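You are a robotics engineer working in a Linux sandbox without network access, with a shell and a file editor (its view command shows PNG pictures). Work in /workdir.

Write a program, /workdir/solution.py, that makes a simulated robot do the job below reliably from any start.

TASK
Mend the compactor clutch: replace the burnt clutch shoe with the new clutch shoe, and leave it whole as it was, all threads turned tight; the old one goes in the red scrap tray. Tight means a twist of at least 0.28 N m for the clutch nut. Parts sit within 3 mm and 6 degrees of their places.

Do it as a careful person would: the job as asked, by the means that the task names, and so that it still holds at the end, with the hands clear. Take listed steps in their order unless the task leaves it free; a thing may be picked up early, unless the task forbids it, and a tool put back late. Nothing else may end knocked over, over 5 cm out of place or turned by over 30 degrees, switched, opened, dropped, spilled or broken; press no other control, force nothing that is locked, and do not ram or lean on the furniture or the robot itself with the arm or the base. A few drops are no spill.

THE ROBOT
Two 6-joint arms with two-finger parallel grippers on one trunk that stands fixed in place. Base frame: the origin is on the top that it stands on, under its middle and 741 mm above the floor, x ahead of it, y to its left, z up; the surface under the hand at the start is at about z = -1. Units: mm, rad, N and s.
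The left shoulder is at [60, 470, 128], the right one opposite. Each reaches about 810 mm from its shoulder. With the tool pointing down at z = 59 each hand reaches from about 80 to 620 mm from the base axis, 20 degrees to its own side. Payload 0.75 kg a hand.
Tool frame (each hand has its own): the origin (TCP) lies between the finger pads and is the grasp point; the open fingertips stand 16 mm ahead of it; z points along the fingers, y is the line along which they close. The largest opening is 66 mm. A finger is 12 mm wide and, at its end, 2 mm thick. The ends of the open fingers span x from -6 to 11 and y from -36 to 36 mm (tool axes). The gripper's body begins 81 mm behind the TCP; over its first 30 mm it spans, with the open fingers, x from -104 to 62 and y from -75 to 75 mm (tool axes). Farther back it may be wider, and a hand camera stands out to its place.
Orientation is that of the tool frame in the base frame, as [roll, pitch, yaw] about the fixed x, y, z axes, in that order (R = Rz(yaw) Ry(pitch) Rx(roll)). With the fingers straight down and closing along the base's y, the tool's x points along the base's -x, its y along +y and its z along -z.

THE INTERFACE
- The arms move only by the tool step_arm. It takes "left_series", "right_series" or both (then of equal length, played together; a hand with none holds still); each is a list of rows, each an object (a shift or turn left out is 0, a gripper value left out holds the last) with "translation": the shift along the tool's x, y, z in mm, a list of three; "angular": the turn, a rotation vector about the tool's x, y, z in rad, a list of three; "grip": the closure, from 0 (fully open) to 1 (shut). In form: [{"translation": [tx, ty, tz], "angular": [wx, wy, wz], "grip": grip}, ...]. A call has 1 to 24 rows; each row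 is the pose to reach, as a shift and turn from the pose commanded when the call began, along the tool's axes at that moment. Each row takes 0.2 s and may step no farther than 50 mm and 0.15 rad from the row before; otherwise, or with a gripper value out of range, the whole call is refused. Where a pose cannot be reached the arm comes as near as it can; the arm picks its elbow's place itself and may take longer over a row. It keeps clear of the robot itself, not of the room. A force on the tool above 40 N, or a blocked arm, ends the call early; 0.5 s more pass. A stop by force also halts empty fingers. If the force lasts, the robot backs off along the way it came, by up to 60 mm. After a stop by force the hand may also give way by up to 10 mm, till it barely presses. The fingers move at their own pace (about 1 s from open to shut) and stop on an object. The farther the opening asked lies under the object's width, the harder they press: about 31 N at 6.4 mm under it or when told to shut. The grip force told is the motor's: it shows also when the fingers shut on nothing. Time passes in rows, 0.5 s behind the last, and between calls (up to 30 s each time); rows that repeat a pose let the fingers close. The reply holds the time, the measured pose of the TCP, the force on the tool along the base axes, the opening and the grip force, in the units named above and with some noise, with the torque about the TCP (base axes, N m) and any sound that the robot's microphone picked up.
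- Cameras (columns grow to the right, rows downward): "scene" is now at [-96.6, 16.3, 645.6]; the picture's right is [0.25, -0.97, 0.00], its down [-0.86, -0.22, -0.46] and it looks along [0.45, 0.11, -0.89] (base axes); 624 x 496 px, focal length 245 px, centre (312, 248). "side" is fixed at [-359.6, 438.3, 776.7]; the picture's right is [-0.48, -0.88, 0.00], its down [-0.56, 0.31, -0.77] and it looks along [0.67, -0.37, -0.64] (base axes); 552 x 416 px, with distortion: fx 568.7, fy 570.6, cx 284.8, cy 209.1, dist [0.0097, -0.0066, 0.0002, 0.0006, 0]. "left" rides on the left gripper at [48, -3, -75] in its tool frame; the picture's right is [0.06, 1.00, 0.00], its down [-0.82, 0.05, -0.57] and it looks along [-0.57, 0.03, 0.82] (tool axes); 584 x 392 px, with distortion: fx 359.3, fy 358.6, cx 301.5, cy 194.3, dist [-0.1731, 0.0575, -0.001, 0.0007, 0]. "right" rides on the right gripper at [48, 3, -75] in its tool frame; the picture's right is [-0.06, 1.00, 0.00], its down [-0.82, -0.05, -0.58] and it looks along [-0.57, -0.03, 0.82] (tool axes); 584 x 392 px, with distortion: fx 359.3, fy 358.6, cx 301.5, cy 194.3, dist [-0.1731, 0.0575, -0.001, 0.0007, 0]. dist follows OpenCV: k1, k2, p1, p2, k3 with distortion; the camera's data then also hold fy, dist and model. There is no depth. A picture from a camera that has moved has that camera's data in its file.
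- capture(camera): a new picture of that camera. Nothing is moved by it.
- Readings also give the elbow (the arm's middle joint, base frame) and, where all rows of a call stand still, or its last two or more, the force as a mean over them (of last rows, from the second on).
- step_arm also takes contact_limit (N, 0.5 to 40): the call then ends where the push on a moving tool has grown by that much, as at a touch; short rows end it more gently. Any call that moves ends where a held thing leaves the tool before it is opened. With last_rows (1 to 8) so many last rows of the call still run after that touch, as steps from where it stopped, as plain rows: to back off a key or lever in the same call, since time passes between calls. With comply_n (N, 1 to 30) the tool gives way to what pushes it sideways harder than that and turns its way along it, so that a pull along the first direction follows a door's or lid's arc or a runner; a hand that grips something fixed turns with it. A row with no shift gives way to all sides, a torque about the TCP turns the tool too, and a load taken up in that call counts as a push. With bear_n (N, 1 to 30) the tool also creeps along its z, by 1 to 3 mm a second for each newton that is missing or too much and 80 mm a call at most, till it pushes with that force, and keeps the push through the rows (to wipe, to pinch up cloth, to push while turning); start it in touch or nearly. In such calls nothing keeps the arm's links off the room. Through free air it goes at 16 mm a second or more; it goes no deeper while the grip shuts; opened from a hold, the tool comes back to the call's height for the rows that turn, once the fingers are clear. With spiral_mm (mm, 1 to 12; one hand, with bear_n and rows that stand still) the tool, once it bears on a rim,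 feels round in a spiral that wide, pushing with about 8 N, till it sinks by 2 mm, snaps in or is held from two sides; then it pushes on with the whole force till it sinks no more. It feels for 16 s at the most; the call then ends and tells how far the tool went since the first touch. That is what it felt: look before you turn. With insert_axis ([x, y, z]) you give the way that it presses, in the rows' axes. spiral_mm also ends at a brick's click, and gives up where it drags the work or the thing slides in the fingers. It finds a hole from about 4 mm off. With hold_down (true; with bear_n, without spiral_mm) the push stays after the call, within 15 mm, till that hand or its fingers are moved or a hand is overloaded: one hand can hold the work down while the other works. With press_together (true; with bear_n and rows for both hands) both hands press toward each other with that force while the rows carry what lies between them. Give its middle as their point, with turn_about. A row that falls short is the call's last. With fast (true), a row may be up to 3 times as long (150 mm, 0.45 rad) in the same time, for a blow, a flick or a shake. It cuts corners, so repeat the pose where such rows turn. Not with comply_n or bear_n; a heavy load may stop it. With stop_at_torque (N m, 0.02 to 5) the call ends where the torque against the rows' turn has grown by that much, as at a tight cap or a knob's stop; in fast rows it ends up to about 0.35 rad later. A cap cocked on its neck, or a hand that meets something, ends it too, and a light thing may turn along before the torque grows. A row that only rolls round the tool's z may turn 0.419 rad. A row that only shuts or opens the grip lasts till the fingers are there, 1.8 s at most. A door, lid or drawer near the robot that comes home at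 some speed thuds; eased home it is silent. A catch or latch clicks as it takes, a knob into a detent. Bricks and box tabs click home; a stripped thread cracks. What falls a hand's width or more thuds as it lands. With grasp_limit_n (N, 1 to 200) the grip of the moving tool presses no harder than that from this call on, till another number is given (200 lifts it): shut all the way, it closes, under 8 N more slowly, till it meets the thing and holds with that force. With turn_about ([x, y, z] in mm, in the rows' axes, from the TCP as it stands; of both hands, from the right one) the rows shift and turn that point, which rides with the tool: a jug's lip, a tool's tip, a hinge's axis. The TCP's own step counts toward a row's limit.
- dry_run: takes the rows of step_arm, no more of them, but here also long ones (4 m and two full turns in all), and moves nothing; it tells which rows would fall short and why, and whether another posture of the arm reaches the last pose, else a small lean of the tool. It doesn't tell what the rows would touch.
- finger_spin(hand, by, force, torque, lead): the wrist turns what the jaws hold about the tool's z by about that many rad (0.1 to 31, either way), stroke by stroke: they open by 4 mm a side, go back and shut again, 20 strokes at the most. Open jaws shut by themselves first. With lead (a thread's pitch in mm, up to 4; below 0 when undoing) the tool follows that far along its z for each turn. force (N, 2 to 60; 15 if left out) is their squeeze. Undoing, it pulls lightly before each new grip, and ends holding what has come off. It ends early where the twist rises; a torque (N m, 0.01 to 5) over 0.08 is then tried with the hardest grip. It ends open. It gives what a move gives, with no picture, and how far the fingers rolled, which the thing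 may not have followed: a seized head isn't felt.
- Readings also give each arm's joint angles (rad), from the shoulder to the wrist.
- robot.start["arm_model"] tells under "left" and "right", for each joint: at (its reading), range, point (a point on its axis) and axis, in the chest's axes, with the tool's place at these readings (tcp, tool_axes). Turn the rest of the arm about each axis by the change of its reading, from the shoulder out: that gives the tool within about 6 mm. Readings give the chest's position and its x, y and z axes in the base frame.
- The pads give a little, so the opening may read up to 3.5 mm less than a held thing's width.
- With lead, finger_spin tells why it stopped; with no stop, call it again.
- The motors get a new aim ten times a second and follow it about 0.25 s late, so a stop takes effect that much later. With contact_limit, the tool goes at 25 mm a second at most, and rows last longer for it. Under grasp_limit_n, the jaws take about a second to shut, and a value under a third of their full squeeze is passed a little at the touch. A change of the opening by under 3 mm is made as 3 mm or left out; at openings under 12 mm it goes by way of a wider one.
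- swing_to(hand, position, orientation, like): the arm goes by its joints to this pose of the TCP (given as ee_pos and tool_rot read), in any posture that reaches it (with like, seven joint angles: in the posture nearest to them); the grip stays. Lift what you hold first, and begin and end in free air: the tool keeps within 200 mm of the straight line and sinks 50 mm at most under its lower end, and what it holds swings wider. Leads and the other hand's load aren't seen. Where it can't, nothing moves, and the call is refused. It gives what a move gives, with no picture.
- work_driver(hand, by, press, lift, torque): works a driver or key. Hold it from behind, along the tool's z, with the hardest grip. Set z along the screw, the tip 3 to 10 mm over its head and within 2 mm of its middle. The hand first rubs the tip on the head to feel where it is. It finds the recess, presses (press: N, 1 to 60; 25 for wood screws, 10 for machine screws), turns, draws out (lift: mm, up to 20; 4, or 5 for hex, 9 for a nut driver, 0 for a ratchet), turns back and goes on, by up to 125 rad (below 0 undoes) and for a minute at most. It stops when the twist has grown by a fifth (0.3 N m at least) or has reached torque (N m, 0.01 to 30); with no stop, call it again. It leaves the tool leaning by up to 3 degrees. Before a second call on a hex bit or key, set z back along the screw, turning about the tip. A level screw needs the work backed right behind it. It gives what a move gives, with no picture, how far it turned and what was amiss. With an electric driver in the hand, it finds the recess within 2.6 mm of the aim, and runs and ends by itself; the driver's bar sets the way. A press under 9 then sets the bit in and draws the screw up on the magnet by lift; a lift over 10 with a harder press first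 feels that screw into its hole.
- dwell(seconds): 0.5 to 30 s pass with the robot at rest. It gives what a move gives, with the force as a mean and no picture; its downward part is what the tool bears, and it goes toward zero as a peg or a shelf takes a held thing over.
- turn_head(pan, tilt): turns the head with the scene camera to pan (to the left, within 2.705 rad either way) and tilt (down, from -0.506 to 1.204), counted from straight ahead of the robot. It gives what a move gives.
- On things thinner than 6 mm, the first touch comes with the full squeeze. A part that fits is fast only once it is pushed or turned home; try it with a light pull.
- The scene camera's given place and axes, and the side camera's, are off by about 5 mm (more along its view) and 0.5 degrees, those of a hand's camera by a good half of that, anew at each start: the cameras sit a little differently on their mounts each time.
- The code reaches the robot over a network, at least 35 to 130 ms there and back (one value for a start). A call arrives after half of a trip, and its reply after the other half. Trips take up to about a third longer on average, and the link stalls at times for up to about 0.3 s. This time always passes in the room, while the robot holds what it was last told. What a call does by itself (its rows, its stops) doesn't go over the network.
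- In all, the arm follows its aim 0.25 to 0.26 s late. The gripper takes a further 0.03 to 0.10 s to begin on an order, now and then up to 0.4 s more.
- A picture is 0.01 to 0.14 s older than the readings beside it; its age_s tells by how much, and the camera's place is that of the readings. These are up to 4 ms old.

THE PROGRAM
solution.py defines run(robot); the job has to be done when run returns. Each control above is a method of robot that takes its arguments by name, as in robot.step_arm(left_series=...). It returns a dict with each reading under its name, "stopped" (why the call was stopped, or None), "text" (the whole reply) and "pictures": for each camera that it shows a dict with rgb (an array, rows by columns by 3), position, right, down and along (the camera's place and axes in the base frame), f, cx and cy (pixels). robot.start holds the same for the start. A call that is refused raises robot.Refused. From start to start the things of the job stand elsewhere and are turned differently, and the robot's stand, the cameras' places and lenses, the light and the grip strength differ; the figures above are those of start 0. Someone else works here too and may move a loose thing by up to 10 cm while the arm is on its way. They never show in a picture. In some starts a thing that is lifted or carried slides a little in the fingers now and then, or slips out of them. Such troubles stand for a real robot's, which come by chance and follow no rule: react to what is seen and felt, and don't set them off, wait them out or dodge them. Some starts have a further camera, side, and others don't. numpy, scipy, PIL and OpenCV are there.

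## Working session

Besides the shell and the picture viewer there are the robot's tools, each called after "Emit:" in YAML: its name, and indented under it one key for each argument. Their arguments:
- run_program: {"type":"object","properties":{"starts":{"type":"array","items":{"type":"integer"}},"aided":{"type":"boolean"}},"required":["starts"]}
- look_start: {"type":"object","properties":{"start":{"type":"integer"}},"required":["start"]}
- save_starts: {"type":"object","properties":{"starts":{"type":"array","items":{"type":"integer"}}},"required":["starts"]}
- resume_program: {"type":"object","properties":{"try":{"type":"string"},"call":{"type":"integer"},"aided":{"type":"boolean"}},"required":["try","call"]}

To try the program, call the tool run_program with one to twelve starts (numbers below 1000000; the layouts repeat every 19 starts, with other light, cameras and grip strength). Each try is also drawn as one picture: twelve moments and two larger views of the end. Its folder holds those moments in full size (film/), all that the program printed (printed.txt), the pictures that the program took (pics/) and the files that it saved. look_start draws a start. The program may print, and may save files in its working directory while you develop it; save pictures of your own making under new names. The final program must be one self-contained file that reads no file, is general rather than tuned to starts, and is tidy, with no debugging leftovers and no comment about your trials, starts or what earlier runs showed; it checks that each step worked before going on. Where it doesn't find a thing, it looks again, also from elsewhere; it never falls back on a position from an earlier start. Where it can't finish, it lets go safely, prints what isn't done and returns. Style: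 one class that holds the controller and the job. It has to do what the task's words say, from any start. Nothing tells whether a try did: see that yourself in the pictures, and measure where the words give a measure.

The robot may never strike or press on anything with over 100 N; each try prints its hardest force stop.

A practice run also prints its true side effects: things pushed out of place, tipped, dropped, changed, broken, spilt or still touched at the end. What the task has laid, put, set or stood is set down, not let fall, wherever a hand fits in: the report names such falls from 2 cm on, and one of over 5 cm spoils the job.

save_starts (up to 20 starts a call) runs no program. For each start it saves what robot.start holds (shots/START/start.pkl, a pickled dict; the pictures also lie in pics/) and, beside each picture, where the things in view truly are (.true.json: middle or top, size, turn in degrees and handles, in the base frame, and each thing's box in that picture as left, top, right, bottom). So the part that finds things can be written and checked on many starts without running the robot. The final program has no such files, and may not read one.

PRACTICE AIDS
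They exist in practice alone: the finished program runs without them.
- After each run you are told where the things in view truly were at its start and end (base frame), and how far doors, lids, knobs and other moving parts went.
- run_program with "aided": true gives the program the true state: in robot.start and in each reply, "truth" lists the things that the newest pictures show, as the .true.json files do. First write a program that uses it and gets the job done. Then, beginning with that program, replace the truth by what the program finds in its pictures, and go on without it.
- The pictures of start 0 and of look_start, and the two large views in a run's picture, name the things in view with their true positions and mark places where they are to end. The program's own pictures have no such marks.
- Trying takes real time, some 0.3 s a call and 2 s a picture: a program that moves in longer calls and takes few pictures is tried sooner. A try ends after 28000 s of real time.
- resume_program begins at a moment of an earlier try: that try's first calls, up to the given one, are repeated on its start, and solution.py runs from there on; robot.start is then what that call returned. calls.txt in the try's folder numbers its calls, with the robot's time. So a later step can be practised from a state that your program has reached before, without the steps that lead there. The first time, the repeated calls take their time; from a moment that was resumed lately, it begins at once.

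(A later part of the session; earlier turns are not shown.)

```bash
cd /workdir && cat src/f_hand.py src/g_job.py src/z_run.py
```

```text
    # ------------------------------------------------------------ handling

    def on_clutch(self, part, place):
        """Whether a pose of the part is on the shaft or the pins."""
        if part.seat is None or tilt_of(place) > 0.4:
            return False
        seat = (self.clutch @ part.seat)[:3, 3]
        return apart(seat, place[:3, 3]) < 5 and place[2, 3] > seat[2] - 15

    def depth(self, part, place):
        """How far the part has to rise from a pose till it is free."""
        return excess(self.table + part.entry - place[2, 3]) if self.on_clutch(part, place) else 0.0

    def above(self, part, place, height):
        """The part's pose at a height over a place. Deep on its pins a shoe is rocked outward, so that
        the inner finger stays clear of the shaft's end."""
        rock = 0.1 * np.clip((10 - height) / 8, 0, 1) if part.is_shoe and self.on_clutch(part, place) else 0.0
        pivot = part.holds[0].frame[:3, 3]
        return raised(place, height) @ pose(pivot, (0, rock, 0)) @ pose(-pivot)

    def effort(self, arm, part, place, grip, solids):
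        """How awkward it is to take or put the part at a place with a grip."""
        low, high = (self.above(part, place, height) @ grip.pose for height in (0, self.depth(part, place) + 18))
        strain = max(self.strain(arm, T) for T in (low, high, place @ grip.clear))
        if strain == np.inf or self.on_clutch(part, place):
            return strain
        return strain + 0.3 * excess(4 - self.headroom(apply(low, hand_points(grip.hold.opening)), solids, -10))

    def places(self, part, target, spot=None):
        """The poses in which the part would be at its target."""
        if target == SEAT:
            return [self.clutch @ part.seat @ upright((0, 0, 0), turn) for turn in part.turns]
        if target == TRAY:
            return [self.tray @ upright(UP * TRAY_FLOOR, turn) for turn in (0, np.pi)]
        return [upright(spot[:3, 3], turn) @ resting(part, spot) for turn in np.arange(12) * np.pi / 6]

    def choose_spot(self, part, arms, grip):
        """A free spot for these arms, where the first can set the part down with a grip."""
        radius, solids = part.radius + 20 * np.sin(tilt_of(grip.rest)), self.solids(part)
        spots = [pose(place) @ grip.rest for place in self.free_spots(part, arms, radius)]
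        efforts = [min(self.effort(arms[0], part, place, grip, solids) for place in self.places(part, TABLE, spot))
                   + 0.25 * rank for rank, spot in enumerate(spots)]
        if min(efforts, default=np.inf) == np.inf:
            raise Trouble(f"there is no room on the table for the {part.name}")
        return spots[np.argmin(efforts)]

    def plan(self, part, target, tried=()):
        """Choose an arm, a grip and where to: the target, or a spot on the table from which it goes on.

        The tool's poses that were tried before count as worse.
        """
        arms, solids = [arm for arm in self.arms if arm.calibrated], self.solids(part)

        def onward(arm, grip):
            if target == TABLE:
                return 0.0
            if tilt_of(grip.rest) > ASKEW or target == SEAT and not grip.plain:
                return np.inf
            return min(self.effort(arm, part, place, grip, solids) for place in self.places(part, target))

        def cost(arm, grip):
            tries = sum(np.abs(twist_of(inverse(T) @ part.pose @ grip.pose) * np.repeat([1, 30], 3)).max() < 12 for T in tried)
            return (self.effort(arm, part, part.pose, grip, solids) + grip.cost + min(onward(arm, grip), 6)
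                    + 1.5 * tries + apart(arm.shoulder, self.clutch[:3, 3]) / 100)

        grips = grips_on(part, part.pose, self.on_clutch(part, part.pose))
        arm, grip = min(product(arms, grips), key=lambda option: cost(*option), default=(None, None))
        if not arm or cost(arm, grip) == np.inf:
            raise Lost(f"the {part.name} is out of reach")
        if target == TABLE:
            return arm, grip, TABLE, self.choose_spot(part, [arm], grip)
        if onward(arm, grip) < 6:
            return arm, grip, target, None
        plain = [grip for grip in grips_on(part, np.eye(4)) if grip.plain]
        sequel = min(product(arms, plain), key=lambda option: onward(*option))
        if onward(*sequel) == np.inf:
            raise Lost(f"no hand can put the {part.name} {target}")
        return arm, grip, TABLE, self.choose_spot(part, [arm, sequel[0]], grip)

    def slide(self, arm, place, end, offset=(0, 0, 0)):
        """Move the held part up or down over a place in short steps, so that it never pushes hard.

        Gives the height at which it arrived or stuck.
        """
        part = arm.holding
        height = aim = part.pose[2, 3] - place[2, 3]
        way = np.sign(end - height)
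        while way * (end - height) > 1.5:
            trail, push = way * (aim - height), -way * (arm.force[2] + part.weight)
            if trail > 9 or trail > 2 and push > (12 if way > 0 else 6.5 + part.weight):
                break
            before = aim if trail > 0 else height
            aim = before + way * np.clip(way * (end - before), 1.5, 2.5 if push > 4.5 else 5 + way)
            self.follow(arm, [pose(offset) @ self.above(part, place, h) @ inverse(arm.held)
                              for h in np.linspace(before, aim, 4)[1:]], free=False)
            height = part.pose[2, 3] - place[2, 3]
        return height

    def grasp(self, arm, part):
        self.set_fingers(arm, 0)
        if not -3.5 < arm.gap - arm.grip.hold.width < 3:
            raise Trouble(f"the fingers did not close on the {part.name}")

    def let_go(self, arm):
        """Take the push off the hand, then open it."""
        self.set_load(arm, None)
        self.lean(arm, self.tool(arm))
        self.set_fingers(arm, max(arm.grip.hold.opening, arm.gap + 6))

    def check_held(self, arm):
        """Measure how the part sits in the fingers. Tells whether it is seen there."""
        part, view = arm.holding, self.look(arm)
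        pads = self.tool(arm) @ pose((0, 0, FINGERTIP - 2))
        part.pose = pads @ pose(turn=(-arm.held[1, 2], 0, 0)) @ inverse(pads) @ part.pose    # they set it square
        tilts = (0.1, 0.01) if part.is_shoe else (0.06, 0.06)
        seen = self.refit(view, part, 7, tilts, 0.75, np.arange(-13.5, 3.1, 1.5))
        if seen:
            arm.held = arm.mount @ inverse(view.camera) @ part.pose
        return seen

    def poised(self, part, grip, height):
        """The tool's pose at a height over where it is just clear of the part."""
        way = (part.pose @ (grip.clear - grip.pose))[:3, 3]
        return pose(way + UP * height) @ self.above(part, part.pose, 0) @ grip.pose

    def approach(self, arm, part, grip):
        self.use(arm)
        arm.grip = grip
        self.set_fingers(arm, grip.hold.opening + (0 if self.on_clutch(part, part.pose) else 8))
        self.travel(arm, self.poised(part, grip, 3))

    def take(self, arm, part, grip):
        """Pick a part up, or draw it off the clutch."""
        self.approach(arm, part, grip)
        if not self.refit(self.look(arm), part, 6, (0.015, 0.015)) and tilt_of(part.pose) < 0.4:
            raise Trouble(f"the {part.name} is no longer where it was")
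        if part is self.nut and self.on_clutch(part, part.pose):
            self.unscrew(arm)
        else:
            goal = self.above(part, part.pose, 0) @ grip.pose
            self.settle(arm, self.poised(part, grip, 0), 0.9)
            self.move(arm, goal, 3)
            self.settle(arm, goal, 1.0)
            self.grasp(arm, part)
            self.set_load(arm, part)
        self.lift(arm)

    def lift(self, arm):
        """Raise the held part till it is free."""
        part = arm.holding
        place = upright(part.pose[:3, 3], yaw_of(part.pose)) if self.on_clutch(part, part.pose) else part.pose
        free = self.depth(part, place) + 8
        for _ in range(3):
            if self.slide(arm, place, free) > free - 4:
                return
        self.slide(arm, place, -3)
        self.let_go(arm)
        raise Trouble(f"the {part.name} does not come off")

    def put(self, arm, target, spot):
        """Carry the held part to its target, set it down or fit it, and let go."""
        part = arm.holding
        place = self.carry(arm, target, spot)
        if target == TRAY:
            if not self.find_tray(self.overview()):
                raise Trouble("the tray is not seen")
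            if apart(self.tray[:3, 3], place[:3, 3]) > 8:
                place = self.carry(arm, target, spot)
        if target == SEAT and part is self.nut:
            self.start_thread(arm, place)
        elif target == SEAT:
            self.insert(arm, place)
        elif self.slide(arm, place, -20) > 7 and arm.grip.plain:
            raise Trouble(f"something is under the {part.name}")
        self.let_go(arm)
        self.move(arm, pose((place @ (arm.grip.clear - arm.grip.pose))[:3, 3]) @ self.tool(arm), 4)

    def present_grip(self, arm):
        """The arm's grip, as the part sits in the fingers now."""
        tool = inverse(arm.held)
        return varied(arm.grip, pose=tool, clear=tool @ inverse(arm.grip.pose) @ arm.grip.clear)

    def carry(self, arm, target, spot):
        """Bring the held part over the handiest of its places, and give that place."""
        part, solids = arm.holding, self.solids(arm.holding)
        grip = self.present_grip(arm)
        place = min(self.places(part, target, spot), key=lambda place: self.effort(arm, part, place, grip, solids))
        hover = raised(place, self.depth(part, place) + (46 if target == TRAY else 17))
        self.travel(arm, hover @ inverse(arm.held))
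        if not self.check_held(arm):
            if target == SEAT:
                raise Trouble(f"the {part.name} is not seen in the fingers")
            place = raised(place, 9)                # it may have slid down
        if not part.is_shoe and tilt_of(place) < 0.01:
            place = upright(place[:3, 3], yaw_of(part.pose))
        return place

    def insert(self, arm, place):
        """Lower the held part over the shaft or the pins; where it sticks, try again a little to the side."""
        part = arm.holding
        height = free = self.depth(part, place)
        for offset in [np.zeros(3)] * 2 + [1.8 * heading(2.4 * k) for k in range(7)]:
            if height > free - 3:
                start = pose(offset) @ self.above(part, place, free + 4) @ inverse(arm.held)
                self.move(arm, start, 3)
                self.settle(arm, start)
            else:
                self.slide(arm, place, height + 4, offset)
            if self.slide(arm, place, -10, offset) > 2:
                self.check_held(arm)
            height = part.pose[2, 3] - place[2, 3]
            if height <= (4 if part.is_shoe else 2):
                return
        raise Trouble(f"the {part.name} does not go home")

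    def bring(self, part, target):
        """Get a part to its target and see that it is there; after a mishap, find it and begin anew."""
        reason, tried = "it did not stay", []
        for _ in range(9):
            try:
                self.free_hand()
                self.find(part)
                if self.where(part) == target:
                    return
                arm, grip, stage, spot = self.plan(part, target, tried)
                tried.append(part.pose @ grip.pose)
                self.take(arm, part, grip)
                self.put(arm, stage, spot)
            except Lost:
                raise
            except Trouble as trouble:
                reason = trouble
        raise Trouble(f"the {part.name} is not {target}: {reason}")

    def free_hand(self):
        """Set down what the hand still carries after a mishap, or let go of what it still pinches."""
        arm = self.arm
        if arm and arm.holding:
            self.lift(arm)
            self.put(arm, TABLE, self.choose_spot(arm.holding, [arm], self.present_grip(arm)))
        elif arm and self.reading[f"{arm.name}_gripper_force"] > 5:
            self.let_go(arm)

    # ------------------------------------------------------------ the nut

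    def grip_nut(self, arm, roll, pad=0.0):
        """With the open fingers about the nut or over it, take it by two flats with the wrist near a roll."""
        nut, axis = self.nut, self.clutch[:3, 3]

        def square_on(roll):
            now = self.tool_yaw(arm, self.tool(arm))
            wanted = now + roll - arm.roll
            yaw = wanted + wrap(yaw_of(nut.pose) + np.pi / 2 - wanted, np.pi / 3)
            return yaw, now - yaw

        turn = square_on(roll)[1]
        if abs(turn) > 0.05:
            self.roll(arm, turn)
        if not self.refit(self.look(arm), nut, 1.5, (0.005, 0.005)):
            raise Trouble("the nut is not seen on its thread")
        height = max(nut.pose[2, 3], self.table + nut.seat[2, 3]) + TIP_ROOM + FINGERTIP
        goal = downward((*axis[:2], height), square_on(arm.roll)[0]) @ pose((-pad, 0, 0))
        if self.tool(arm)[2, 3] > height + 8:
            self.settle(arm, raised(goal, self.tool(arm)[2, 3] - height), 1.2)
            self.move(arm, goal, 3)
        self.settle(arm, goal, 0.8)
        self.grasp(arm, nut)

    def turn_nut(self, arm, angle, **options):
        """Turn the gripped nut clockwise, following the thread. Gives how far the hand rose beyond that."""
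        before, roll = self.tool(arm), arm.roll
        self.roll(arm, angle, -angle * PITCH / (2 * np.pi), **options)
        turned = arm.roll - roll
        rise = turned * PITCH / (2 * np.pi)
        if not arm.holding:
            self.nut.pose = self.nut.pose @ upright(UP * rise, turned)
        return self.tool(arm)[2, 3] - before[2, 3] - rise

    def comes_up(self, arm):
        """Pull lightly at the gripped nut. Tells whether it follows, being off its thread."""
        low = self.tool(arm)
        self.follow(arm, [raised(low, height) for height in (1.5, 3, 4.5)], free=False)
        return self.tool(arm)[2, 3] > low[2, 3] + 1.8

    def unscrew(self, arm):
        """Undo the nut stroke by stroke under a light pull, till the hand rises with it."""
        nut = self.nut
        for _ in range(14):
            self.grip_nut(arm, 0.55 - ROLL)
            start = self.tool(arm)
            held = inverse(start) @ nut.pose
            self.lean(arm, raised(start, 6))
            gain = self.tool(arm)[2, 3] - start[2, 3] + self.turn_nut(arm, arm.roll - ROLL)
            if nut.pose[2, 3] > self.table + SHAFT_TOP - 3.5 and (gain > 2.5 or self.comes_up(arm)):
                nut.pose, self.threaded = self.tool(arm) @ held, False
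                return self.set_load(arm, nut)
            self.let_go(arm)
        raise Trouble("the nut does not come undone")

    def start_thread(self, arm, place):
        """Set the held nut on the shaft's end and turn it under a light push till it holds against a pull."""
        nut = self.nut
        if apart(arm.held[:3, 3], np.zeros(2)) > 2 or tilt_of(arm.held) < np.pi - 0.12:
            raise Trouble("the nut sits askew in the fingers")
        for offset in [np.zeros(3)] * 2 + [heading(2.1 * k) for k in range(3)]:
            self.roll(arm, arm.roll - ROLL + 0.1)
            top = downward(place[:3, 3] + UP * self.depth(nut, place) + offset, self.tool_yaw(arm, self.tool(arm)))
            top = top @ pose(-arm.held[:3, 3])
            self.move(arm, raised(top, 3), 3)
            self.settle(arm, raised(top, 3), 0.5)
            self.follow(arm, [raised(top, height) for height in (1.5, 0, -1.5, -3, -4)], free=False)
            self.turn_nut(arm, arm.roll + ROLL, step=0.25, stop_at_torque=0.15)
            if self.reading["stopped"]:             # cocked on the thread
                self.turn_nut(arm, arm.roll - ROLL)
            if not self.comes_up(arm):
                self.threaded = True
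                return
            self.move(arm, raised(top, 6), 3)
        raise Trouble("the nut does not take the thread")

    def run_down(self, arm):
        """Turn the nut down till it bears on the washer."""
        for _ in range(14):
            self.grip_nut(arm, ROLL - 0.55)
            self.lean(arm, self.tool(arm))
            self.turn_nut(arm, arm.roll + ROLL, step=0.25, stop_at_torque=0.12)
            bears = self.reading["stopped"]
            self.let_go(arm)
            if bears and self.nut.pose[2, 3] < self.table + self.nut.seat[2, 3] + 2:
                return
        raise Trouble("the nut does not go down")

    def pull_tight(self, arm):
        """Turn the nut on in small steps till the twist is reached; take a new grip when the jaws give."""
        idle, best = [], 0.0
        for _ in range(10):
            self.roll(arm, 0.03)
            idle.append(arm.twist)
        for _ in range(4):
            self.grip_nut(arm, 0.5, pad=3.5)
            self.lean(arm, self.tool(arm))
            gap, twists = arm.gap, []
            while len(twists) < 40 and arm.gap < gap + 0.9 and best < AMPLE:
                self.turn_nut(arm, 0.03)
                twists.append(arm.twist - np.mean(idle[2:]))
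                best = max(best, sum(twists[-3:]) / 3)
            self.let_go(arm)
            if best >= AMPLE:
                return
        if best < TIGHT:
            raise Trouble(f"the twist rose only to {best:.2f} N m")

    def tighten(self):
        nut = self.nut
        for tries_left in (2, 1, 0):
            self.bring(nut, SEAT)
            try:
                arm, grip, _, _ = self.plan(nut, SEAT)
                self.approach(arm, nut, grip)
                self.run_down(arm)
                return self.pull_tight(arm)
            except Trouble:
                if not tries_left:
                    raise

    # ------------------------------------------------------------ the job

    def scrap_burnt_shoe(self):
        self.find_burnt_shoe()
        if not self.find_tray(self.overview()) and self.tray is None:
            raise Trouble("the scrap tray was not found")
        self.bring(self.burnt, TRAY)

    def steps(self):
        yield "find the clutch", self.survey
        for part in self.stack:
            yield f"take off the {part.name}", lambda part=part: self.bring(part, TABLE)
        yield "put the burnt shoe in the scrap tray", self.scrap_burnt_shoe
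        for part in [self.fresh] + self.stack[:0:-1]:
            yield f"fit the {part.name}", lambda part=part: self.bring(part, SEAT)
        yield "screw the nut on and tighten it", self.tighten

    def run(self):
        steps = list(self.steps())
        try:
            while steps:
                steps[0][1]()
                steps.pop(0)
        except Trouble as trouble:
            print(f"Stopped, as {trouble}. Not done: {'; '.join(name for name, _ in steps)}.")
        try:
            self.free_hand()
            if self.arm:
                self.withdraw(self.arm)
        except Trouble as trouble:
            print(f"The hand is not clear, as {trouble}.")


def run(robot):
    ClutchJob(robot).run()
```

```bash
cd /workdir && cat dev/dev.py dev/full.py dev/juggle.py tools/s5.py tools/s3.py; cat tools/sum.sh tools/lg.sh
```

```text
import pickle, os, time, traceback, sys
np.set_printoptions(precision=2, suppress=True, linewidth=200)
STD = ('time', 'left_', 'right_', 'left joints', 'right joints', 'chest', 'head')
TRUE = dict(nut='clutch nut', washer='cup washer', sheave='belt sheave', drum='clutch drum', cover='shoe cover')
TRUE.update({'new shoe': 'clutch shoe', 'burnt shoe': 'burnt clutch shoe'})
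def fmt(x):
    if isinstance(x, SimpleNamespace): return getattr(x, 'name', 0) or (f'grip(w{x.hold.width} back{-x.pose[:3,2].round(2)} rest{np.degrees(tilt_of(x.rest)):.0f} c{x.cost:.1f})' if hasattr(x, 'hold') else 'ns')
    if isinstance(x, np.ndarray) and x.shape == (4, 4): return f'<{x[:3,3].round(1)} y{np.degrees(yaw_of(x)):.0f} t{np.degrees(tilt_of(x)):.1f}>'
    if isinstance(x, (tuple, list)): return '(' + ' '.join(fmt(y) for y in x) + ')'
    if isinstance(x, float): return f'{x:.2f}'
    return str(x)
class Dev(ClutchJob):
    def __init__(self, robot):
        self.ncall = 0; self.nshow = 0; self.truth = {}; self.level = 0
        self.logf = open('log.txt', 'w'); os.makedirs('v', exist_ok=True); os.makedirs('p', exist_ok=True)
        outer = self
        class Spy:
            Refused = robot.Refused; start = robot.start
            def __getattr__(s, name):
                def f(**k):
                    r = getattr(robot, name)(**k); outer.ncall += 1; outer.spy(name, k, r); return r
                return f
        for o in robot.start.get('truth') or []: self.truth[o['name']] = o
        self.setup(Spy())
    def setup(self, robot): ClutchJob.__init__(self, robot)
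    def log(self, *a): print(f'[{self.ncall}]' + ' ' * self.level, *a, file=self.logf, flush=True)
    def spy(self, name, k, r):
        for o in r.get('truth') or []:
            if o['name'] != 'clutch shoe' or not any(s.pose is not None and apart(np.array(o['centre']), s.pose[:3, 3]) < 25 for s in self.sound): self.truth[o['name']] = o
        ex = [l for l in r['text'].split('\n') if not l.startswith(STD) and l != 'taken']
        if ex: self.log('!!', name, *ex)
        if name == 'capture': self.lastpic = r['pictures'][k['camera']]
        elif getattr(self, 'arm', None):
            F = np.array(r[self.arm.name + '_contact_force'])
            if np.linalg.norm(F) > 18: self.log('!! force', F)
    def state(self, arm=None):
        arm = arm or self.arm
        if not arm: return ''
        T = self.tool(arm); rel = T[:3, 3] - (self.clutch[:3, 3] if self.clutch is not None else 0)
        s = f"| {arm.name[0]} {rel.round(1)} t{180-np.degrees(tilt_of(T)):.1f} F{arm.force} Tz{arm.twist} gap{arm.gap}/{self.reading[arm.name + '_gripper_force']}"
        if arm.holding: s += f' part{(arm.holding.pose[:3,3]-self.clutch[:3,3]).round(1)}'
        return s
    def best_fit(self, view, model, guesses, *a, **k):
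        fit = super().best_fit(view, model, guesses, *a, **k)
        fr = sys._getframe(1); name = getattr(fr.f_locals.get('part'), 'name', fr.f_code.co_name).replace(' ', '_')
        self.nshow += 1
        if 'search' in [sys._getframe(n).f_code.co_name for n in (2, 3)]: return fit
        return self.show(view, model, fit, name)
    def search(self, view, part, *a):
        fits = super().search(view, part, *a)
        if fits: self.nshow += 1; self.show(view, part.model, fits[0], part.name.replace(' ', '_') + (':any' if a[2:] == (True,) else ':up'))
        else: self.log('see none')
        return fits
    def show(self, view, model, fit, name):
        P, uv, n = outline(view, model, fit.seen); k = in_sight(view, uv)
        im = np.ascontiguousarray(self.lastpic['rgb'][..., ::-1]).astype(np.uint8)
        im = cv2.resize(im, None, fx=1.5, fy=1.5, interpolation=cv2.INTER_CUBIC)
        for u in uv[k]: cv2.circle(im, tuple(np.round(((u + .5) * 1.5 - .5) * 16).astype(int)), 12, (0, 255, 0), -1, cv2.LINE_AA, 4)
        im = np.ascontiguousarray(im[::-1, ::-1])
        cv2.putText(im, f'{self.ncall} {name} {fit.support:.2f}', (5, 28), 0, 1, (255, 255, 255), 2)
        cv2.imwrite(f'v/{self.ncall:04d}_{self.nshow:03d}_{name}.jpg', im, [cv2.IMWRITE_JPEG_QUALITY, 80])
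        T = view.camera @ fit.seen
        self.log('see', name, 'sup %.2f n %d' % (fit.support, fit.count), (T[:3, 3] - self.clutch[:3, 3]).round(1), 'y%.1f t%.1f' % (np.degrees(yaw_of(T)), np.degrees(tilt_of(T))))
        return fit
    def true(self, name):
        o = self.truth.get(TRUE.get(name))
        if not o: return ''
        if not hasattr(self, 'O'): self.O = np.array(self.truth['clutch drum']['centre']) - [0, 0, 79]
        return f"TRUE {np.r_[o['centre'][:2], o['foot_top_z'][0]] - self.O} y{o['yaw']} t{o['tilt']}"
    def dump(self, view):
        d = {k: v for k, v in vars(view).items() if k not in ('smooth', 'clear', 'field')}
        d['png'] = cv2.imencode('.jpg', np.asarray(self.lastpic['rgb'], np.uint8)[..., ::-1], [cv2.IMWRITE_JPEG_QUALITY, 97, cv2.IMWRITE_JPEG_SAMPLING_FACTOR, cv2.IMWRITE_JPEG_SAMPLING_FACTOR_444])[1]
        d.update(clutch=self.clutch, tray=self.tray, poses=[p.pose for p in self.parts], seats=[p.seat for p in self.parts], truth=dict(self.truth))
        if self.arm and hasattr(view, 'q'): d.update(mount=self.arm.mount, gap=self.arm.gap)
        pickle.dump(d, open(f'p/{self.ncall:04d}.pkl', 'wb')); return view
    def look(self, arm): return self.dump(super().look(arm))
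    def overview(self): return self.dump(super().overview())
    def fit_arms(self):
        super().fit_arms(); self.log('cal', fmt(self.clutch), np.degrees(self.arm.offset), self.arm.mount[:3, 3])
    def check_held(self, arm):
        b = arm.held; r = super().check_held(arm); d = inverse(b) @ arm.held
        self.log('held', arm.held[:3, 3], 't%.1f' % (180-np.degrees(tilt_of(arm.held))), 'change', arm.held[:3, 3] - b[:3, 3], np.degrees(turn_of(d)), r); return r
    def follow(self, arm, poses, free=True):
        q0 = arm.q; lag = arm.lag.copy(); a0 = backward(arm, arm.aim, arm.q)
        super().follow(arm, poses, free)
        pickle.dump(dict(call=self.ncall, arm=arm.name, q0=q0, q=arm.q, a0=a0, aim=backward(arm, arm.aim, arm.q), goal=self.joints_for(arm, poses[-1], arm.q), lag=lag, n=len(poses), free=free,
                         F=arm.force, w=arm.holding.weight if arm.holding else 0, err=twist_of(self.tool(arm))[:3] - poses[-1][:3, 3], by=sys._getframe(1).f_code.co_name), open('p/trace.bin', 'ab'))
    def mark(self, name):
        d = {k: v for k, v in self.__dict__.items() if k not in ('robot', 'logf', 'lastpic')}
        d['reading'] = {k: v for k, v in self.reading.items() if k != 'pictures'}
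        pickle.dump(d, open(f'p/state_{self.ncall}.pkl', 'wb')); self.log('MARK', name, 't=%.0f' % self.reading['time'])
    def bring(self, part, target):
        self.mark(part.name + ' ' + target); return super().bring(part, target)
def trace(name, before=False):
    f = getattr(Dev, name)
    def g(self, *a, **k):
        head = f"{name} {' '.join(fmt(x) for x in a if not any(x is y for y in self.arms))}"
        if before: self.log('>', head)
        self.level += 1; n = self.ncall
        try: r = f(self, *a, **k)
        except Trouble as e:
            self.level -= 1
            if not hasattr(e, 'told'): e.told = 1; self.log('TROUBLE in', name, e, self.state())
            raise
        self.level -= 1
        if name == 'settle': head = 'settle x%d miss %.2f' % (self.ncall - n, self.miss(*a[:2]))
        if name == 'slide': head = 'slide to %s' % fmt(a[2:])
        if not before: self.log(head, '->', fmt(r), self.state())
        return r
    setattr(Dev, name, g)
for n in 'survey find take put insert unscrew start_thread run_down pull_tight calibrate find_burnt_shoe'.split(): trace(n, True)
for n in 'plan where slide grasp let_go settle turn_nut find_tray spot_new_shoe changes travel'.split(): trace(n)
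class Resumed(Dev):
    def __init__(self, robot, path):
        self.path = path; Dev.__init__(self, robot)
    def setup(self, robot):
        self.__dict__.update(pickle.load(open(self.path, 'rb'))); self.robot = robot
def run(robot):
    t=time.time(); j=Dev(robot); j.run(); j.log('END real %.0f cpu %.0f'%(time.time()-t,time.process_time()))
class Clumsy(Dev):
    """Drops parts on purpose during carries (test of the recovery)."""
    def setup(self, robot):
        super().setup(robot)
        self.rng = np.random.default_rng(int(time.time() * 1000) % 2 ** 31); self.budget = 0; self.true('drum')
    def bring(self, part, target):
        self.budget = 0 if part is self.nut and self.threaded and target == SEAT else DROPS
        return super().bring(part, target)
    def find(self, part):
        n = self.ncall
        try: super().find(part)
        finally:
            if getattr(self, 'dropped', 0) or self.ncall - n > 6 or tilt_of(part.pose) > 0.08:
                self.truth.pop(TRUE[part.name], 0); k = self.ncall - n; self.overview(); o = self.truth.get(TRUE[part.name])
                m = middle_of(part, part.pose) - self.clutch[:3, 3]
                self.log('FOUND', part.name, 'calls', k, m.round(), 't%.0f' % np.degrees(tilt_of(part.pose)), *(['true t%d' % o['tilt'], 'err %.1f' % np.linalg.norm(m + self.O - o['centre'])] if o else []))
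            self.dropped = 0
    def glide(self, arm, poses):
        names = [sys._getframe(k).f_code.co_name for k in (1, 2, 3)]
        if arm.holding and self.budget and 'carry' in names and tilt_of(arm.grip.rest) < 0.1 and (names[0] == 'travel' or self.rng.random() < 0.35):
            self.budget -= 1; self.dropped = 1
            k = self.rng.integers(1, len(poses) + 1)
            T = poses[k - 1] @ pose(turn=np.r_[self.rng.normal(0, SKEW, 2), 0])
            try: super().glide(arm, poses[:k - 1] + [T])
            except Trouble: pass
            part = arm.holding
            if part:
                self.log('DROP', part.name, self.state()); self.set_load(arm, None)
                self.set_fingers(arm, min(OPEN, arm.grip.hold.width + 8)); self.set_fingers(arm, 0)
            raise Trouble('dropped on purpose')
        super().glide(arm, poses)
DROPS, SKEW = 1, 0.1
def run(robot):
    t=time.time(); j=Clumsy(robot); j.run(); j.log('END real %.0f cpu %.0f'%(time.time()-t,time.process_time()))
# s5.py n run:from:to:part:x,y,z -> general search in the n nearest views, draws the best fit
__name__='x'; exec(open('/workdir/tools/c2.py').read())
ims=[]; n=int(sys.argv[1])
for a in sys.argv[2:]:
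    run,f,t,name,P=a.split(':'); P=np.array(eval(P),float)
    for d,c,v,uv in views(run,int(f),int(t),P,n,40):
        j=job(); v=loadv(run,c,j); p=[p for p in j.parts if p.name.startswith(name)][0]; t0=time.time()
        fits=j.search(v,p,j.clutch[:3,3]+P+[12,-9,0],40,True)
        if not fits: print(run,c,'none'); continue
        f=fits[0]; print(run[4:],c,name,'d%d g%.2f n%d'%(d,f.grade,f.count),(middle_of(p,f.pose)-j.clutch[:3,3]-P).round(1),f.pose[:3,2],'%.1fs'%(time.time()-t0))
        sc=min(3,200/(2*max(p.radius,p.height/2)*360/f.seen[2,3]+20))
        im=np.ascontiguousarray(draw(v,p.model,f.seen,sc,12)[:210,:210]); cv2.putText(im,'%s %.2f'%(c,f.grade),(3,14),0,.5,(255,255,255),1); ims.append(im)
tile(ims,7)
# offline: search on all find-views of runs; s3.py pattern
exec(open('/workdir/tools/lib.py').read())
import re,os
from multiprocessing import Pool
cv2.setNumThreads(1)
def cases(pat):
    out=[]
    for d in sorted(glob.glob('/workdir/runs/'+pat)):
        L=open(d+'/log.txt').read().split('\n')
        for a,b in zip(L,L[1:]):
            m=re.match(r'\[(\d+)\] +where (new shoe|burnt shoe|\w+)',b); n=re.search(r'sup (\S+) n \d+ \[(.*?)\]',a)
            if m and n: out.append((os.path.basename(d),int(m[1]),m[2],np.array(n[2].split(),float),float(n[1])))
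    return out
def one(c):
    run,call,name,P,sup=c; j=job(); v=loadv(run,call,j); p=[p for p in j.parts if p.name==name][0]
    t=time.time(); fits=j.search(v,p,j.clutch[:3,3]+P+UP*p.height/2+[12,-9,0],40,len(sys.argv)>2); t=time.time()-t
    D=lambda f:np.linalg.norm(middle_of(p,f.pose)-UP*p.height/2-j.clutch[:3,3]-P); K=lambda f:int(np.degrees(tilt_of(f.pose)))
    good=[f for f in fits if D(f)<4 and K(f)<5]; bad=[f for f in fits if not(D(f)<4 and K(f)<5)]
    return run,call,name,good[0].grade if good else 0,(bad[0].grade,K(bad[0]),round(D(bad[0]))) if bad else (0,0,0),t,sup,bool(fits) and fits[0] is (good+[0])[0]
if __name__=='__main__':
    R=Pool(os.cpu_count()).map(one,cases(sys.argv[1]))
    for n in sorted({r[2] for r in R}):
        r=[x for x in R if x[2]==n]; print(n,len(r),'good',np.sort([x[3] for x in r])[[0,1,2,len(r)//2]],'bad',np.sort([x[4][0] for x in r])[[-1,-2,-3,len(r)//2]],'t %.1f'%max(x[5] for x in r))
    for x in R:
        if not x[7] or x[3]<1: print(x[:3],'%.2f'%x[3],'bad %.2f lie%d d%d'%x[4],'oldsup',x[6],x[7])
#!/bin/bash
# summary of runs NNN
for d in /workdir/runs/$1_*; do echo "== $(basename $d): $(grep -c MARK $d/log.txt) marks, last: $(grep MARK $d/log.txt | tail -1) $(grep END $d/log.txt)"; grep -E "TROUBLE|!!" $d/log.txt | grep -v "torque grew" | cut -c1-${2:-150} | head -${3:-12}; done
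#!/bin/bash
# lg.sh run from to [exclude-regex] [width]
awk -F'[][]' -v a=$2 -v b=$3 '$2>=a && $2<=b' /workdir/runs/$1/log.txt | grep -vE "${4:-travel|> find|MARK}" | sed -e 's/ -> None//' -e 's/  */ /g' | cut -c1-${5:-150}
```

```bash
cd /workdir && cat tools/lib.py tools/c2.py; tools/lg.sh 031_start30 305 335 | head -40; echo; tools/lg.sh 031_start31 445 470 | head -40; nproc
```

```text
import pickle,glob,sys,time
exec(''.join(open(f).read() for f in sorted(glob.glob('/workdir/src/[a-y]_*.py'))))
np.set_printoptions(precision=2,suppress=True,linewidth=170)
def tile(ims,cols,fn='/workdir/view/a.png'):
    h=max(i.shape[0] for i in ims);w=max(i.shape[1] for i in ims)
    W=np.zeros((h*((len(ims)+cols-1)//cols),w*cols,3),np.uint8)
    for k,i in enumerate(ims): W[h*(k//cols):h*(k//cols)+i.shape[0],w*(k%cols):w*(k%cols)+i.shape[1]]=i
    cv2.imwrite(fn,W)
def job(s=0):
    return ClutchJob(SimpleNamespace(start=pickle.load(open(f'/workdir/shots/{s%19}/start.pkl','rb'))))
def loadv(run,call,j=None):
    d=pickle.load(open(glob.glob(f'/workdir/runs/{run}/p/{call:04d}.pkl')[0],'rb')); rgb=cv2.imdecode(d['png'],1)[...,::-1]
    v=SimpleNamespace(**d); v.rgb=rgb; v.smooth=cv2.GaussianBlur(np.float32(rgb),(0,0),.7); v.clear=np.zeros(rgb.shape[:2],np.uint8); v.clear[4:-4,4:-4]=1
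    v.field=edge_field(v.smooth,v.faint,EDGE_BLUR)
    if 'mount' in d: mask_fingers(v,v.mount,v.gap)
    if j:
        j.clutch,j.tray=v.clutch,v.tray
        for p,T,S in zip(j.parts,v.poses,v.seats): p.pose,p.seat=T,S
    return v
def draw(v,model,seen,sc=2.5,pad=25):
    P,uv,n=outline(v,model,seen); k=in_sight(v,uv); uv=uv[k]; off,f=nearest_edges(v,uv,n[k],2); ok=f&(abs(off)<.9)
    im=cv2.resize(np.ascontiguousarray(v.rgb[...,::-1]).astype(np.uint8),None,fx=sc,fy=sc,interpolation=cv2.INTER_CUBIC)
    for u,o in zip(uv,ok): cv2.circle(im,tuple(np.round(((u+.5)*sc-.5)*16).astype(int)),14,(0,255,0) if o else (255,0,255),-1,cv2.LINE_AA,4)
    if len(uv):
        lo=np.maximum(uv.min(0)*sc-pad,0).astype(int); hi=(uv.max(0)*sc+pad).astype(int); im=im[lo[1]:hi[1],lo[0]:hi[0]]
    return im[::-1,::-1]
def truth0(s):
    import json
    d=json.load(open(f'/workdir/shots/{s%19}/pics/000_scene.true.json')); L=d if isinstance(d,list) else [v for v in d.values() if isinstance(v,list)][0]
    return {o['name']:o for o in L}
def trace(run):
    out=[]; f=open(f'/workdir/runs/{run}/p/trace.bin','rb')
    while True:
        try: out.append(SimpleNamespace(**pickle.load(f)))
        except EOFError: return out
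def plot(x,y,c,xr,yr,t,W=310,H=230,g=10):
    im=np.full((H,W,3),255,np.uint8)
    X=lambda v:int((v-xr[0])/(xr[1]-xr[0])*W); Y=lambda v:int(H-(v-yr[0])/(yr[1]-yr[0])*H)
    for k in range(-10,11): cv2.line(im,(0,Y(g*k)),(W,Y(g*k)),(220,)*3 if k else (0,)*3)
    cv2.line(im,(X(0),0),(X(0),H),(0,)*3)
    for a,b,k in zip(x,y,c): cv2.circle(im,(X(np.clip(a,xr[0],xr[1])),Y(b)),2,k,-1)
    cv2.putText(im,t,(3,14),0,.45,(0,0,0)); cv2.rectangle(im,(0,0),(W-1,H-1),(0,0,0)); return im
# c2.py cols size run:from:to:x,y,z:radius  (rel. clutch) -> crops of the nearest hand views that show the place
exec(open('/workdir/tools/lib.py').read())
import os
def views(run,a,b,P,n,margin=60):
    out=[]
    for f in sorted(glob.glob(f'/workdir/runs/{run}/p/0*.pkl')):
        c=int(os.path.basename(f)[:4])
        if not a<=c<=b: continue
        v=loadv(run,c)
        if not hasattr(v,'mount'): continue
        s=apply(inverse(v.camera),v.clutch[:3,3]+P); uv=project(v,s)
        if s[2]>60 and in_sight(v,uv+grid(margin,margin/2)[:,:2]*150/s[2]).all() and not any(np.linalg.norm(v.camera[:3,3]-o[2].camera[:3,3])<30 for o in out): out.append((s[2],c,v,uv))
    return sorted(out,key=lambda o:o[0])[:n]
if __name__=='__main__':
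  ims=[]; n=int(sys.argv[1]); S=int(sys.argv[2])
  for a in sys.argv[3:]:
    run,f,t,P,r=a.split(':'); V=views(run,int(f),int(t),np.array(eval(P),float),n)
    for d,c,v,uv in V:
        h=int(float(r)*360/d); im=cv2.getRectSubPix(np.ascontiguousarray(v.rgb[...,::-1]),(2*h,2*h),tuple(map(float,uv)))
        im=np.ascontiguousarray((255*(cv2.resize(im,(S,S),interpolation=cv2.INTER_CUBIC)/255)**.6).astype(np.uint8)[::-1,::-1]); cv2.putText(im,'%d d%d'%(c,d),(3,14),0,.5,(255,255,255),1); ims.append(im)
    ims+=[np.zeros((9,9,3),np.uint8)]*(n-len(V))
  tile(ims,max(n,6))
[305] grasp burnt shoe | l [-123.6 84.9 29.1] t1.3 F[-0.6 1.3 0.7] Tz-0.03 gap22.4/28.8
[308] slide to (8.00) -> 9.26 | l [-122.7 85.3 38.4] t0.3 F[ 0.7 -0.7 -3.3] Tz0.05 gap22.4/29.0 part[-123.3 87.8 9.3]
[308] > put in the scrap tray None
[310] !! step_arm stopped in row 11 (left hand): the held thing left the tool; the commanded pose is now the measured one
[312] let_go 30 | l [ -0. 211.1 87.9] t1.2 F[-0.6 -0.2 0.3] Tz-0.01 gap30.0/0.1
[316] see burnt_shoe:1 sup 0.83 n 177 [-24.8 203.5 -0.4] y75.4 t0.3 
[318] see burnt_shoe:1 sup 0.81 n 157 [-23.8 204.2 -0.4] y75.3 t0.4 
[318] see burnt_shoe:1 sup 0.83 n 155 [-23.7 204.2 -0.5] y75.3 t0.3 
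[318] see burnt_shoe:1 sup 0.84 n 163 [-24.1 204.4 -0.2] y75.3 t0.4 
[318] where burnt shoe | l [-62.8 250.7 92. ] t0.6 F[ 1. -1.6 -0.7] Tz0.0 gap66.1/0.0
[319] plan burnt shoe in the scrap tray -> (left <[ 0. 3. 28.5] y-90 t0.0> on the table <[172. 164. -10.] y0 t56.0>) | l [-62.8 250.7 92. ] t0.6 F[ 1.
[319] > take burnt shoe <[ 0. 3. 28.5] y-90 t0.0>
[323] see burnt_shoe:1 sup 1.00 n 70 [-24.9 204.7 0.6] y-104.8 t0.3 
[325] settle x2 miss 0.95 | l [-22.1 203.3 47. ] t0.6 F[ 0.5 -1.7 -0.7] Tz0.0 gap38.1/0.0
[326] settle x0 miss 0.77 | l [-22. 204.5 30.2] t0.2 F[0.9 0. 0.8] Tz-0.02 gap38.1/0.1
[327] grasp burnt shoe | l [-21.8 204.7 29.5] t0.4 F[0. 0.7 4.2] Tz-0.08 gap19.9/28.6
[329] slide to (8.00) -> 7.26 | l [-22.1 205. 36.7] t0.3 F[ 0. 1.4 -2.5] Tz0.01 gap19.9/28.9 part[-25.5 205.1 7.9]
[329] > put on the table <[172. 164. -10.] y0 t56.0>
[333] see burnt_shoe:1 sup 1.00 n 55 [-139.6 233.1 26.3] y-89.7 t55.8 
[333] held [ 2.86 -0.01 29.09] t0.3 change [-0.33 0.81 0.24] [0.38 0.09 0.1 ] True

[445] grasp drum | r [-231.6 -136.9 56.1] t0.6 F[-1.1 1.9 2.5] Tz-0.04 gap29.6/30.8
[447] slide to (8.00) -> 8.35 | r [-231.2 -136.4 64.5] t0.5 F[ 1.2 1.1 -7. ] Tz0.05 gap29.6/31.0 part[-230.7 -139.5 8.2]
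[447] > put on the clutch None
[449] !! step_arm stopped in row 6 (right hand): the held thing left the tool; the commanded pose is now the measured one
[451] let_go 30 | r [-140.3 -79.7 122.4] t0.1 F[-0.2 1.4 0.2] Tz-0.03 gap30.0/0.1
[455] see drum:1 sup 0.95 n 239 [-167.4 -101.9 11.5] y-0.6 t12.7 
[457] see drum:1 sup 0.85 n 225 [-167. -102.1 12. ] y0.9 t12.7 
[457] see drum:1 sup 0.45 n 122 [-168.6 -104.6 9.8] y4.6 t8.7 
[457] where drum | r [-227.2 -150.3 137.4] t0.2 F[-0.2 0.6 1.9] Tz0.06 gap66.0/0.0
[457] plan drum on the clutch -> (right <[ 0. 3. 57.] y-90 t0.0> on the clutch None) | r [-227.2 -150.3 137.4] t0.2 F[-0.2 0.6 1.9] Tz0.06 gap66.0/0.0
[457] > take drum <[ 0. 3. 57.] y-90 t0.0>
[460] see drum:1 sup 0.95 n 159 [-167.4 -102.3 11.8] y-0.0 t12.9 
[462] settle x2 miss 0.54 | r [-179.1 -103.4 92.7] t12.9 F[-0.2 1.6 -0.9] Tz0.01 gap52.0/0.1
[464] settle x1 miss 0.69 | r [-179.2 -104.1 68.7] t12.8 F[0.2 1.5 0. ] Tz-0.02 gap52.0/0.0
[465] grasp drum | r [-179.4 -104.2 68.7] t12.8 F[-0.6 2.3 -0.1] Tz0.04 gap29.6/30.5
[466] slide to (8.00) -> 9.85 | r [-167. -98.7 79.8] t1.1 F[-0.2 -2.9 -5. ] Tz-0.04 gap29.6/31.2 part[-167.2 -100.5 21.6]
[466] > put on the clutch None
[470] see drum:1 sup 0.94 n 130 [ 0.5 -0.7 143.8] y-16.6 t1.0 
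[470] held [ 3.81 -0.37 57.44] t1.1 change [ 0.86 -0.45 -0.68] [-0.62 -0.41 -1.64] True
[470] > insert <[272. -47. 42.7] y-17 t0.0>
2
```

```bash
cd /workdir && python3 tools/s5.py 3 031_start30:314:324:burnt:-24,204,11 031_start31:453:461:drum:-173,-103,41; ls runs | grep -E '^029'; grep -E "see|where" runs/029_*/log.txt | grep -E ":1|:2|:3" | head -40 | cut -c1-150
```

```text
start30 323 burnt d113 g1.29 n86 [-19.1   6.5  -1.6] [-0.25 -0.96 -0.09] 15.5s
start30 318 burnt d185 g1.18 n156 [-0.   0.2 -0.1] [0.25 0.97 0.  ] 15.8s
start30 316 burnt d188 g1.40 n58 [-8.9 21.9 22.4] [-0.22 -0.81  0.54] 16.0s
start31 460 drum d128 g1.44 n164 [-0.7 -1.9  0.4] [-0.21 -0.08  0.97] 1.3s
start31 455 drum d198 g1.40 n240 [-0.5 -1.5  0.2] [-0.2  -0.08  0.98] 1.3s
start31 457 drum d205 g1.30 n233 [-1.1 -2.3  1.8] [-0.21 -0.08  0.98] 1.3s
029_start2
029_start6
029_start8
runs/029_start2/log.txt:[30]  see new_shoe:2 sup 0.46 n 95 [ 44.5 122.1   0.7] y157.1 t2.1 TRUE [ 49. 120.   0.] y-23.0 t0
runs/029_start2/log.txt:[66]  see new_shoe:1 sup 0.51 n 36 [-171.1  291.3   -2.2] y30.3 t0.2 TRUE [-173.  292.    0.] y-150.0 t0
runs/029_start2/log.txt:[66]  see new_shoe:1 sup 0.62 n 43 [-165.5  281.7   -1.2] y29.7 t0.4 TRUE [-173.  292.    0.] y-150.0 t0
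runs/029_start2/log.txt:[66]  see new_shoe:1 sup 0.52 n 37 [-174.1  295.9   -0.3] y30.5 t0.1 TRUE [-173.  292.    0.] y-150.0 t0
runs/029_start2/log.txt:[66]  see new_shoe:2 sup 0.62 n 37 [-173.3  294.6   -1.3] y30.3 t0.1 TRUE [-173.  292.    0.] y-150.0 t0
runs/029_start2/log.txt:[66]  see new_shoe:2 sup 0.55 n 33 [-177.1  301.1   -0.8] y30.2 t0.1 TRUE [-173.  292.    0.] y-150.0 t0
runs/029_start2/log.txt:[66]  see new_shoe:2 sup 0.58 n 35 [-169.6  288.2   -1.1] y30.1 t0.0 TRUE [-173.  292.    0.] y-150.0 t0
runs/029_start2/log.txt:[70]  see new_shoe:1 sup 0.54 n 37 [-169.1  287.9   -0.4] y29.4 t0.3 TRUE [-173.  292.    0.] y-150.0 t0
runs/029_start2/log.txt:[70]  see new_shoe:1 sup 0.59 n 40 [-165.2  281.4   -1. ] y29.0 t0.4 TRUE [-173.  292.    0.] y-150.0 t0
runs/029_start2/log.txt:[70]  see new_shoe:1 sup 0.58 n 41 [-172.9  294.8   -1.5] y30.1 t0.3 TRUE [-173.  292.    0.] y-150.0 t0
runs/029_start2/log.txt:[70]  see new_shoe:2 sup 0.57 n 34 [-173.4  294.8   -0.4] y30.0 t0.0 TRUE [-173.  292.    0.] y-150.0 t0
runs/029_start2/log.txt:[70]  see new_shoe:2 sup 0.52 n 31 [-177.2  301.4   -0.8] y30.0 t0.0 TRUE [-173.  292.    0.] y-150.0 t0
runs/029_start2/log.txt:[70]  see new_shoe:2 sup 0.57 n 34 [-169.6  288.2   -0.7] y29.9 t0.0 TRUE [-173.  292.    0.] y-150.0 t0
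runs/029_start2/log.txt:[104]  see new_shoe:1 sup 0.75 n 50 [-313.2  273.3    0.2] y149.3 t0.7 TRUE [-307.  283.   -3.] y58.0 t90
runs/029_start2/log.txt:[104]  see new_shoe:1 sup 0.66 n 45 [-317.3  266.6   -0.8] y149.9 t0.6 TRUE [-307.  283.   -3.] y58.0 t90
runs/029_start2/log.txt:[104]  see new_shoe:1 sup 0.76 n 52 [-310.5  277.5    1.2] y149.1 t0.4 TRUE [-307.  283.   -3.] y58.0 t90
runs/029_start2/log.txt:[104]  see new_shoe:2 sup 0.93 n 56 [-307.2  282.3    1. ] y148.4 t0.4 TRUE [-307.  283.   -3.] y58.0 t90
runs/029_start2/log.txt:[104]  see new_shoe:2 sup 0.85 n 51 [-312.4  273.9    0.6] y148.4 t0.3 TRUE [-307.  283.   -3.] y58.0 t90
runs/029_start2/log.txt:[104]  see new_shoe:2 sup 0.93 n 56 [-303.3  288.6    1.2] y148.3 t0.2 TRUE [-307.  283.   -3.] y58.0 t90
runs/029_start2/log.txt:[106]  see new_shoe:2 sup 0.73 n 141 [-307.5  281.9    0.6] y146.7 t1.3 TRUE [-307.  283.   -3.] y58.0 t90
runs/029_start2/log.txt:[106]  see new_shoe:2 sup 0.70 n 134 [-309.2  280.4    1.5] y146.3 t1.3 TRUE [-307.  283.   -3.] y58.0 t90
runs/029_start2/log.txt:[106]  see new_shoe:2 sup 0.53 n 104 [-302.9  288.6    0.7] y146.5 t0.6 TRUE [-307.  283.   -3.] y58.0 t90
runs/029_start2/log.txt:[111]  see new_shoe:2 sup 0.90 n 54 [-308.   282.4    1.4] y148.4 t1.9 TRUE [-307.  283.   -3.] y58.0 t90
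runs/029_start2/log.txt:[121]  see new_shoe:2 sup 0.97 n 39 [ -1.6 526.3  25.1] y-29.9 t55.9 TRUE [  7. 521.  16.] y154.0 t33
runs/029_start2/log.txt:[133]  see new_shoe:1 sup 0.62 n 42 [ 16.2 524.   -2. ] y153.4 t0.2 TRUE [ 11. 518.   0.] y153.0 t0
runs/029_start2/log.txt:[133]  see new_shoe:1 sup 0.58 n 41 [ 13.2 517.9  -2.7] y153.3 t0.4 TRUE [ 11. 518.   0.] y153.0 t0
runs/029_start2/log.txt:[133]  see new_shoe:1 sup 0.57 n 38 [ 20.3 532.5  -1.4] y153.7 t0.1 TRUE [ 11. 518.   0.] y153.0 t0
runs/029_start2/log.txt:[133]  see new_shoe:2 sup 0.55 n 33 [ 15.8 523.7  -0.7] y153.4 t0.1 TRUE [ 11. 518.   0.] y153.0 t0
runs/029_start2/log.txt:[133]  see new_shoe:2 sup 0.57 n 34 [ 12.4 516.9  -0.7] y153.4 t0.0 TRUE [ 11. 518.   0.] y153.0 t0
runs/029_start2/log.txt:[138]  see nut:1 sup 0.58 n 7 [30.5 -3.2 85. ] y21.5 t0.1 TRUE [  0.   0. 117.] y-80.0 t0
runs/029_start2/log.txt:[235]  see nut:1 sup 0.46 n 24 [-140.1  -24.6   -0.1] y151.8 t0.1 TRUE [-149.  -10.    0.] y30.0 t0
runs/029_start2/log.txt:[271]  see nut:1 sup 0.52 n 27 [-276.2  -54.3   -0.3] y157.4 t1.3 TRUE [-275.  -54.   -5.] y62.0 t90
runs/029_start2/log.txt:[271]  see nut:1 sup 0.53 n 29 [-273.7  -50.8   -0.7] y154.4 t0.2 TRUE [-275.  -54.   -5.] y62.0 t90
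runs/029_start2/log.txt:[273]  see nut:1 sup 0.92 n 84 [-275.3  -55.9    1.2] y152.6 t0.4 TRUE [-275.  -54.   -5.] y62.0 t90
runs/029_start2/log.txt:[275]  see nut:1 sup 0.82 n 45 [-275.5  -54.9    0.1] y153.2 t0.4 TRUE [-275.  -54.   -5.] y62.0 t90
runs/029_start2/log.txt:[280]  see nut:1 sup 0.94 n 45 [-275.9  -56.     0.8] y153.2 t0.7 TRUE [-275.  -54.   -5.] y62.0 t90
runs/029_start2/log.txt:[289]  see nut:1 sup 1.00 n 19 [  45.3 -365.8   16.5] y121.3 t55.2 TRUE [  37. -358.   14.] y55.0 t34
runs/029_start2/log.txt:[299]  see nut:1 sup 0.53 n 48 [  30.  -355.5    1.8] y8.0 t0.5 TRUE [  38. -355.    0.] y63.0 t0
runs/029_start2/log.txt:[373]  see washer:1 sup 0.79 n 84 [-275.   -72.4   -0.6] y148.5 t0.4 TRUE [-275.  -72.   -8.] y58.0 t90
runs/029_start2/log.txt:[375]  see washer:1 sup 0.80 n 91 [-275.7  -73.    -0.2] y148.7 t0.1 TRUE [-275.  -72.   -8.] y58.0 t90
```

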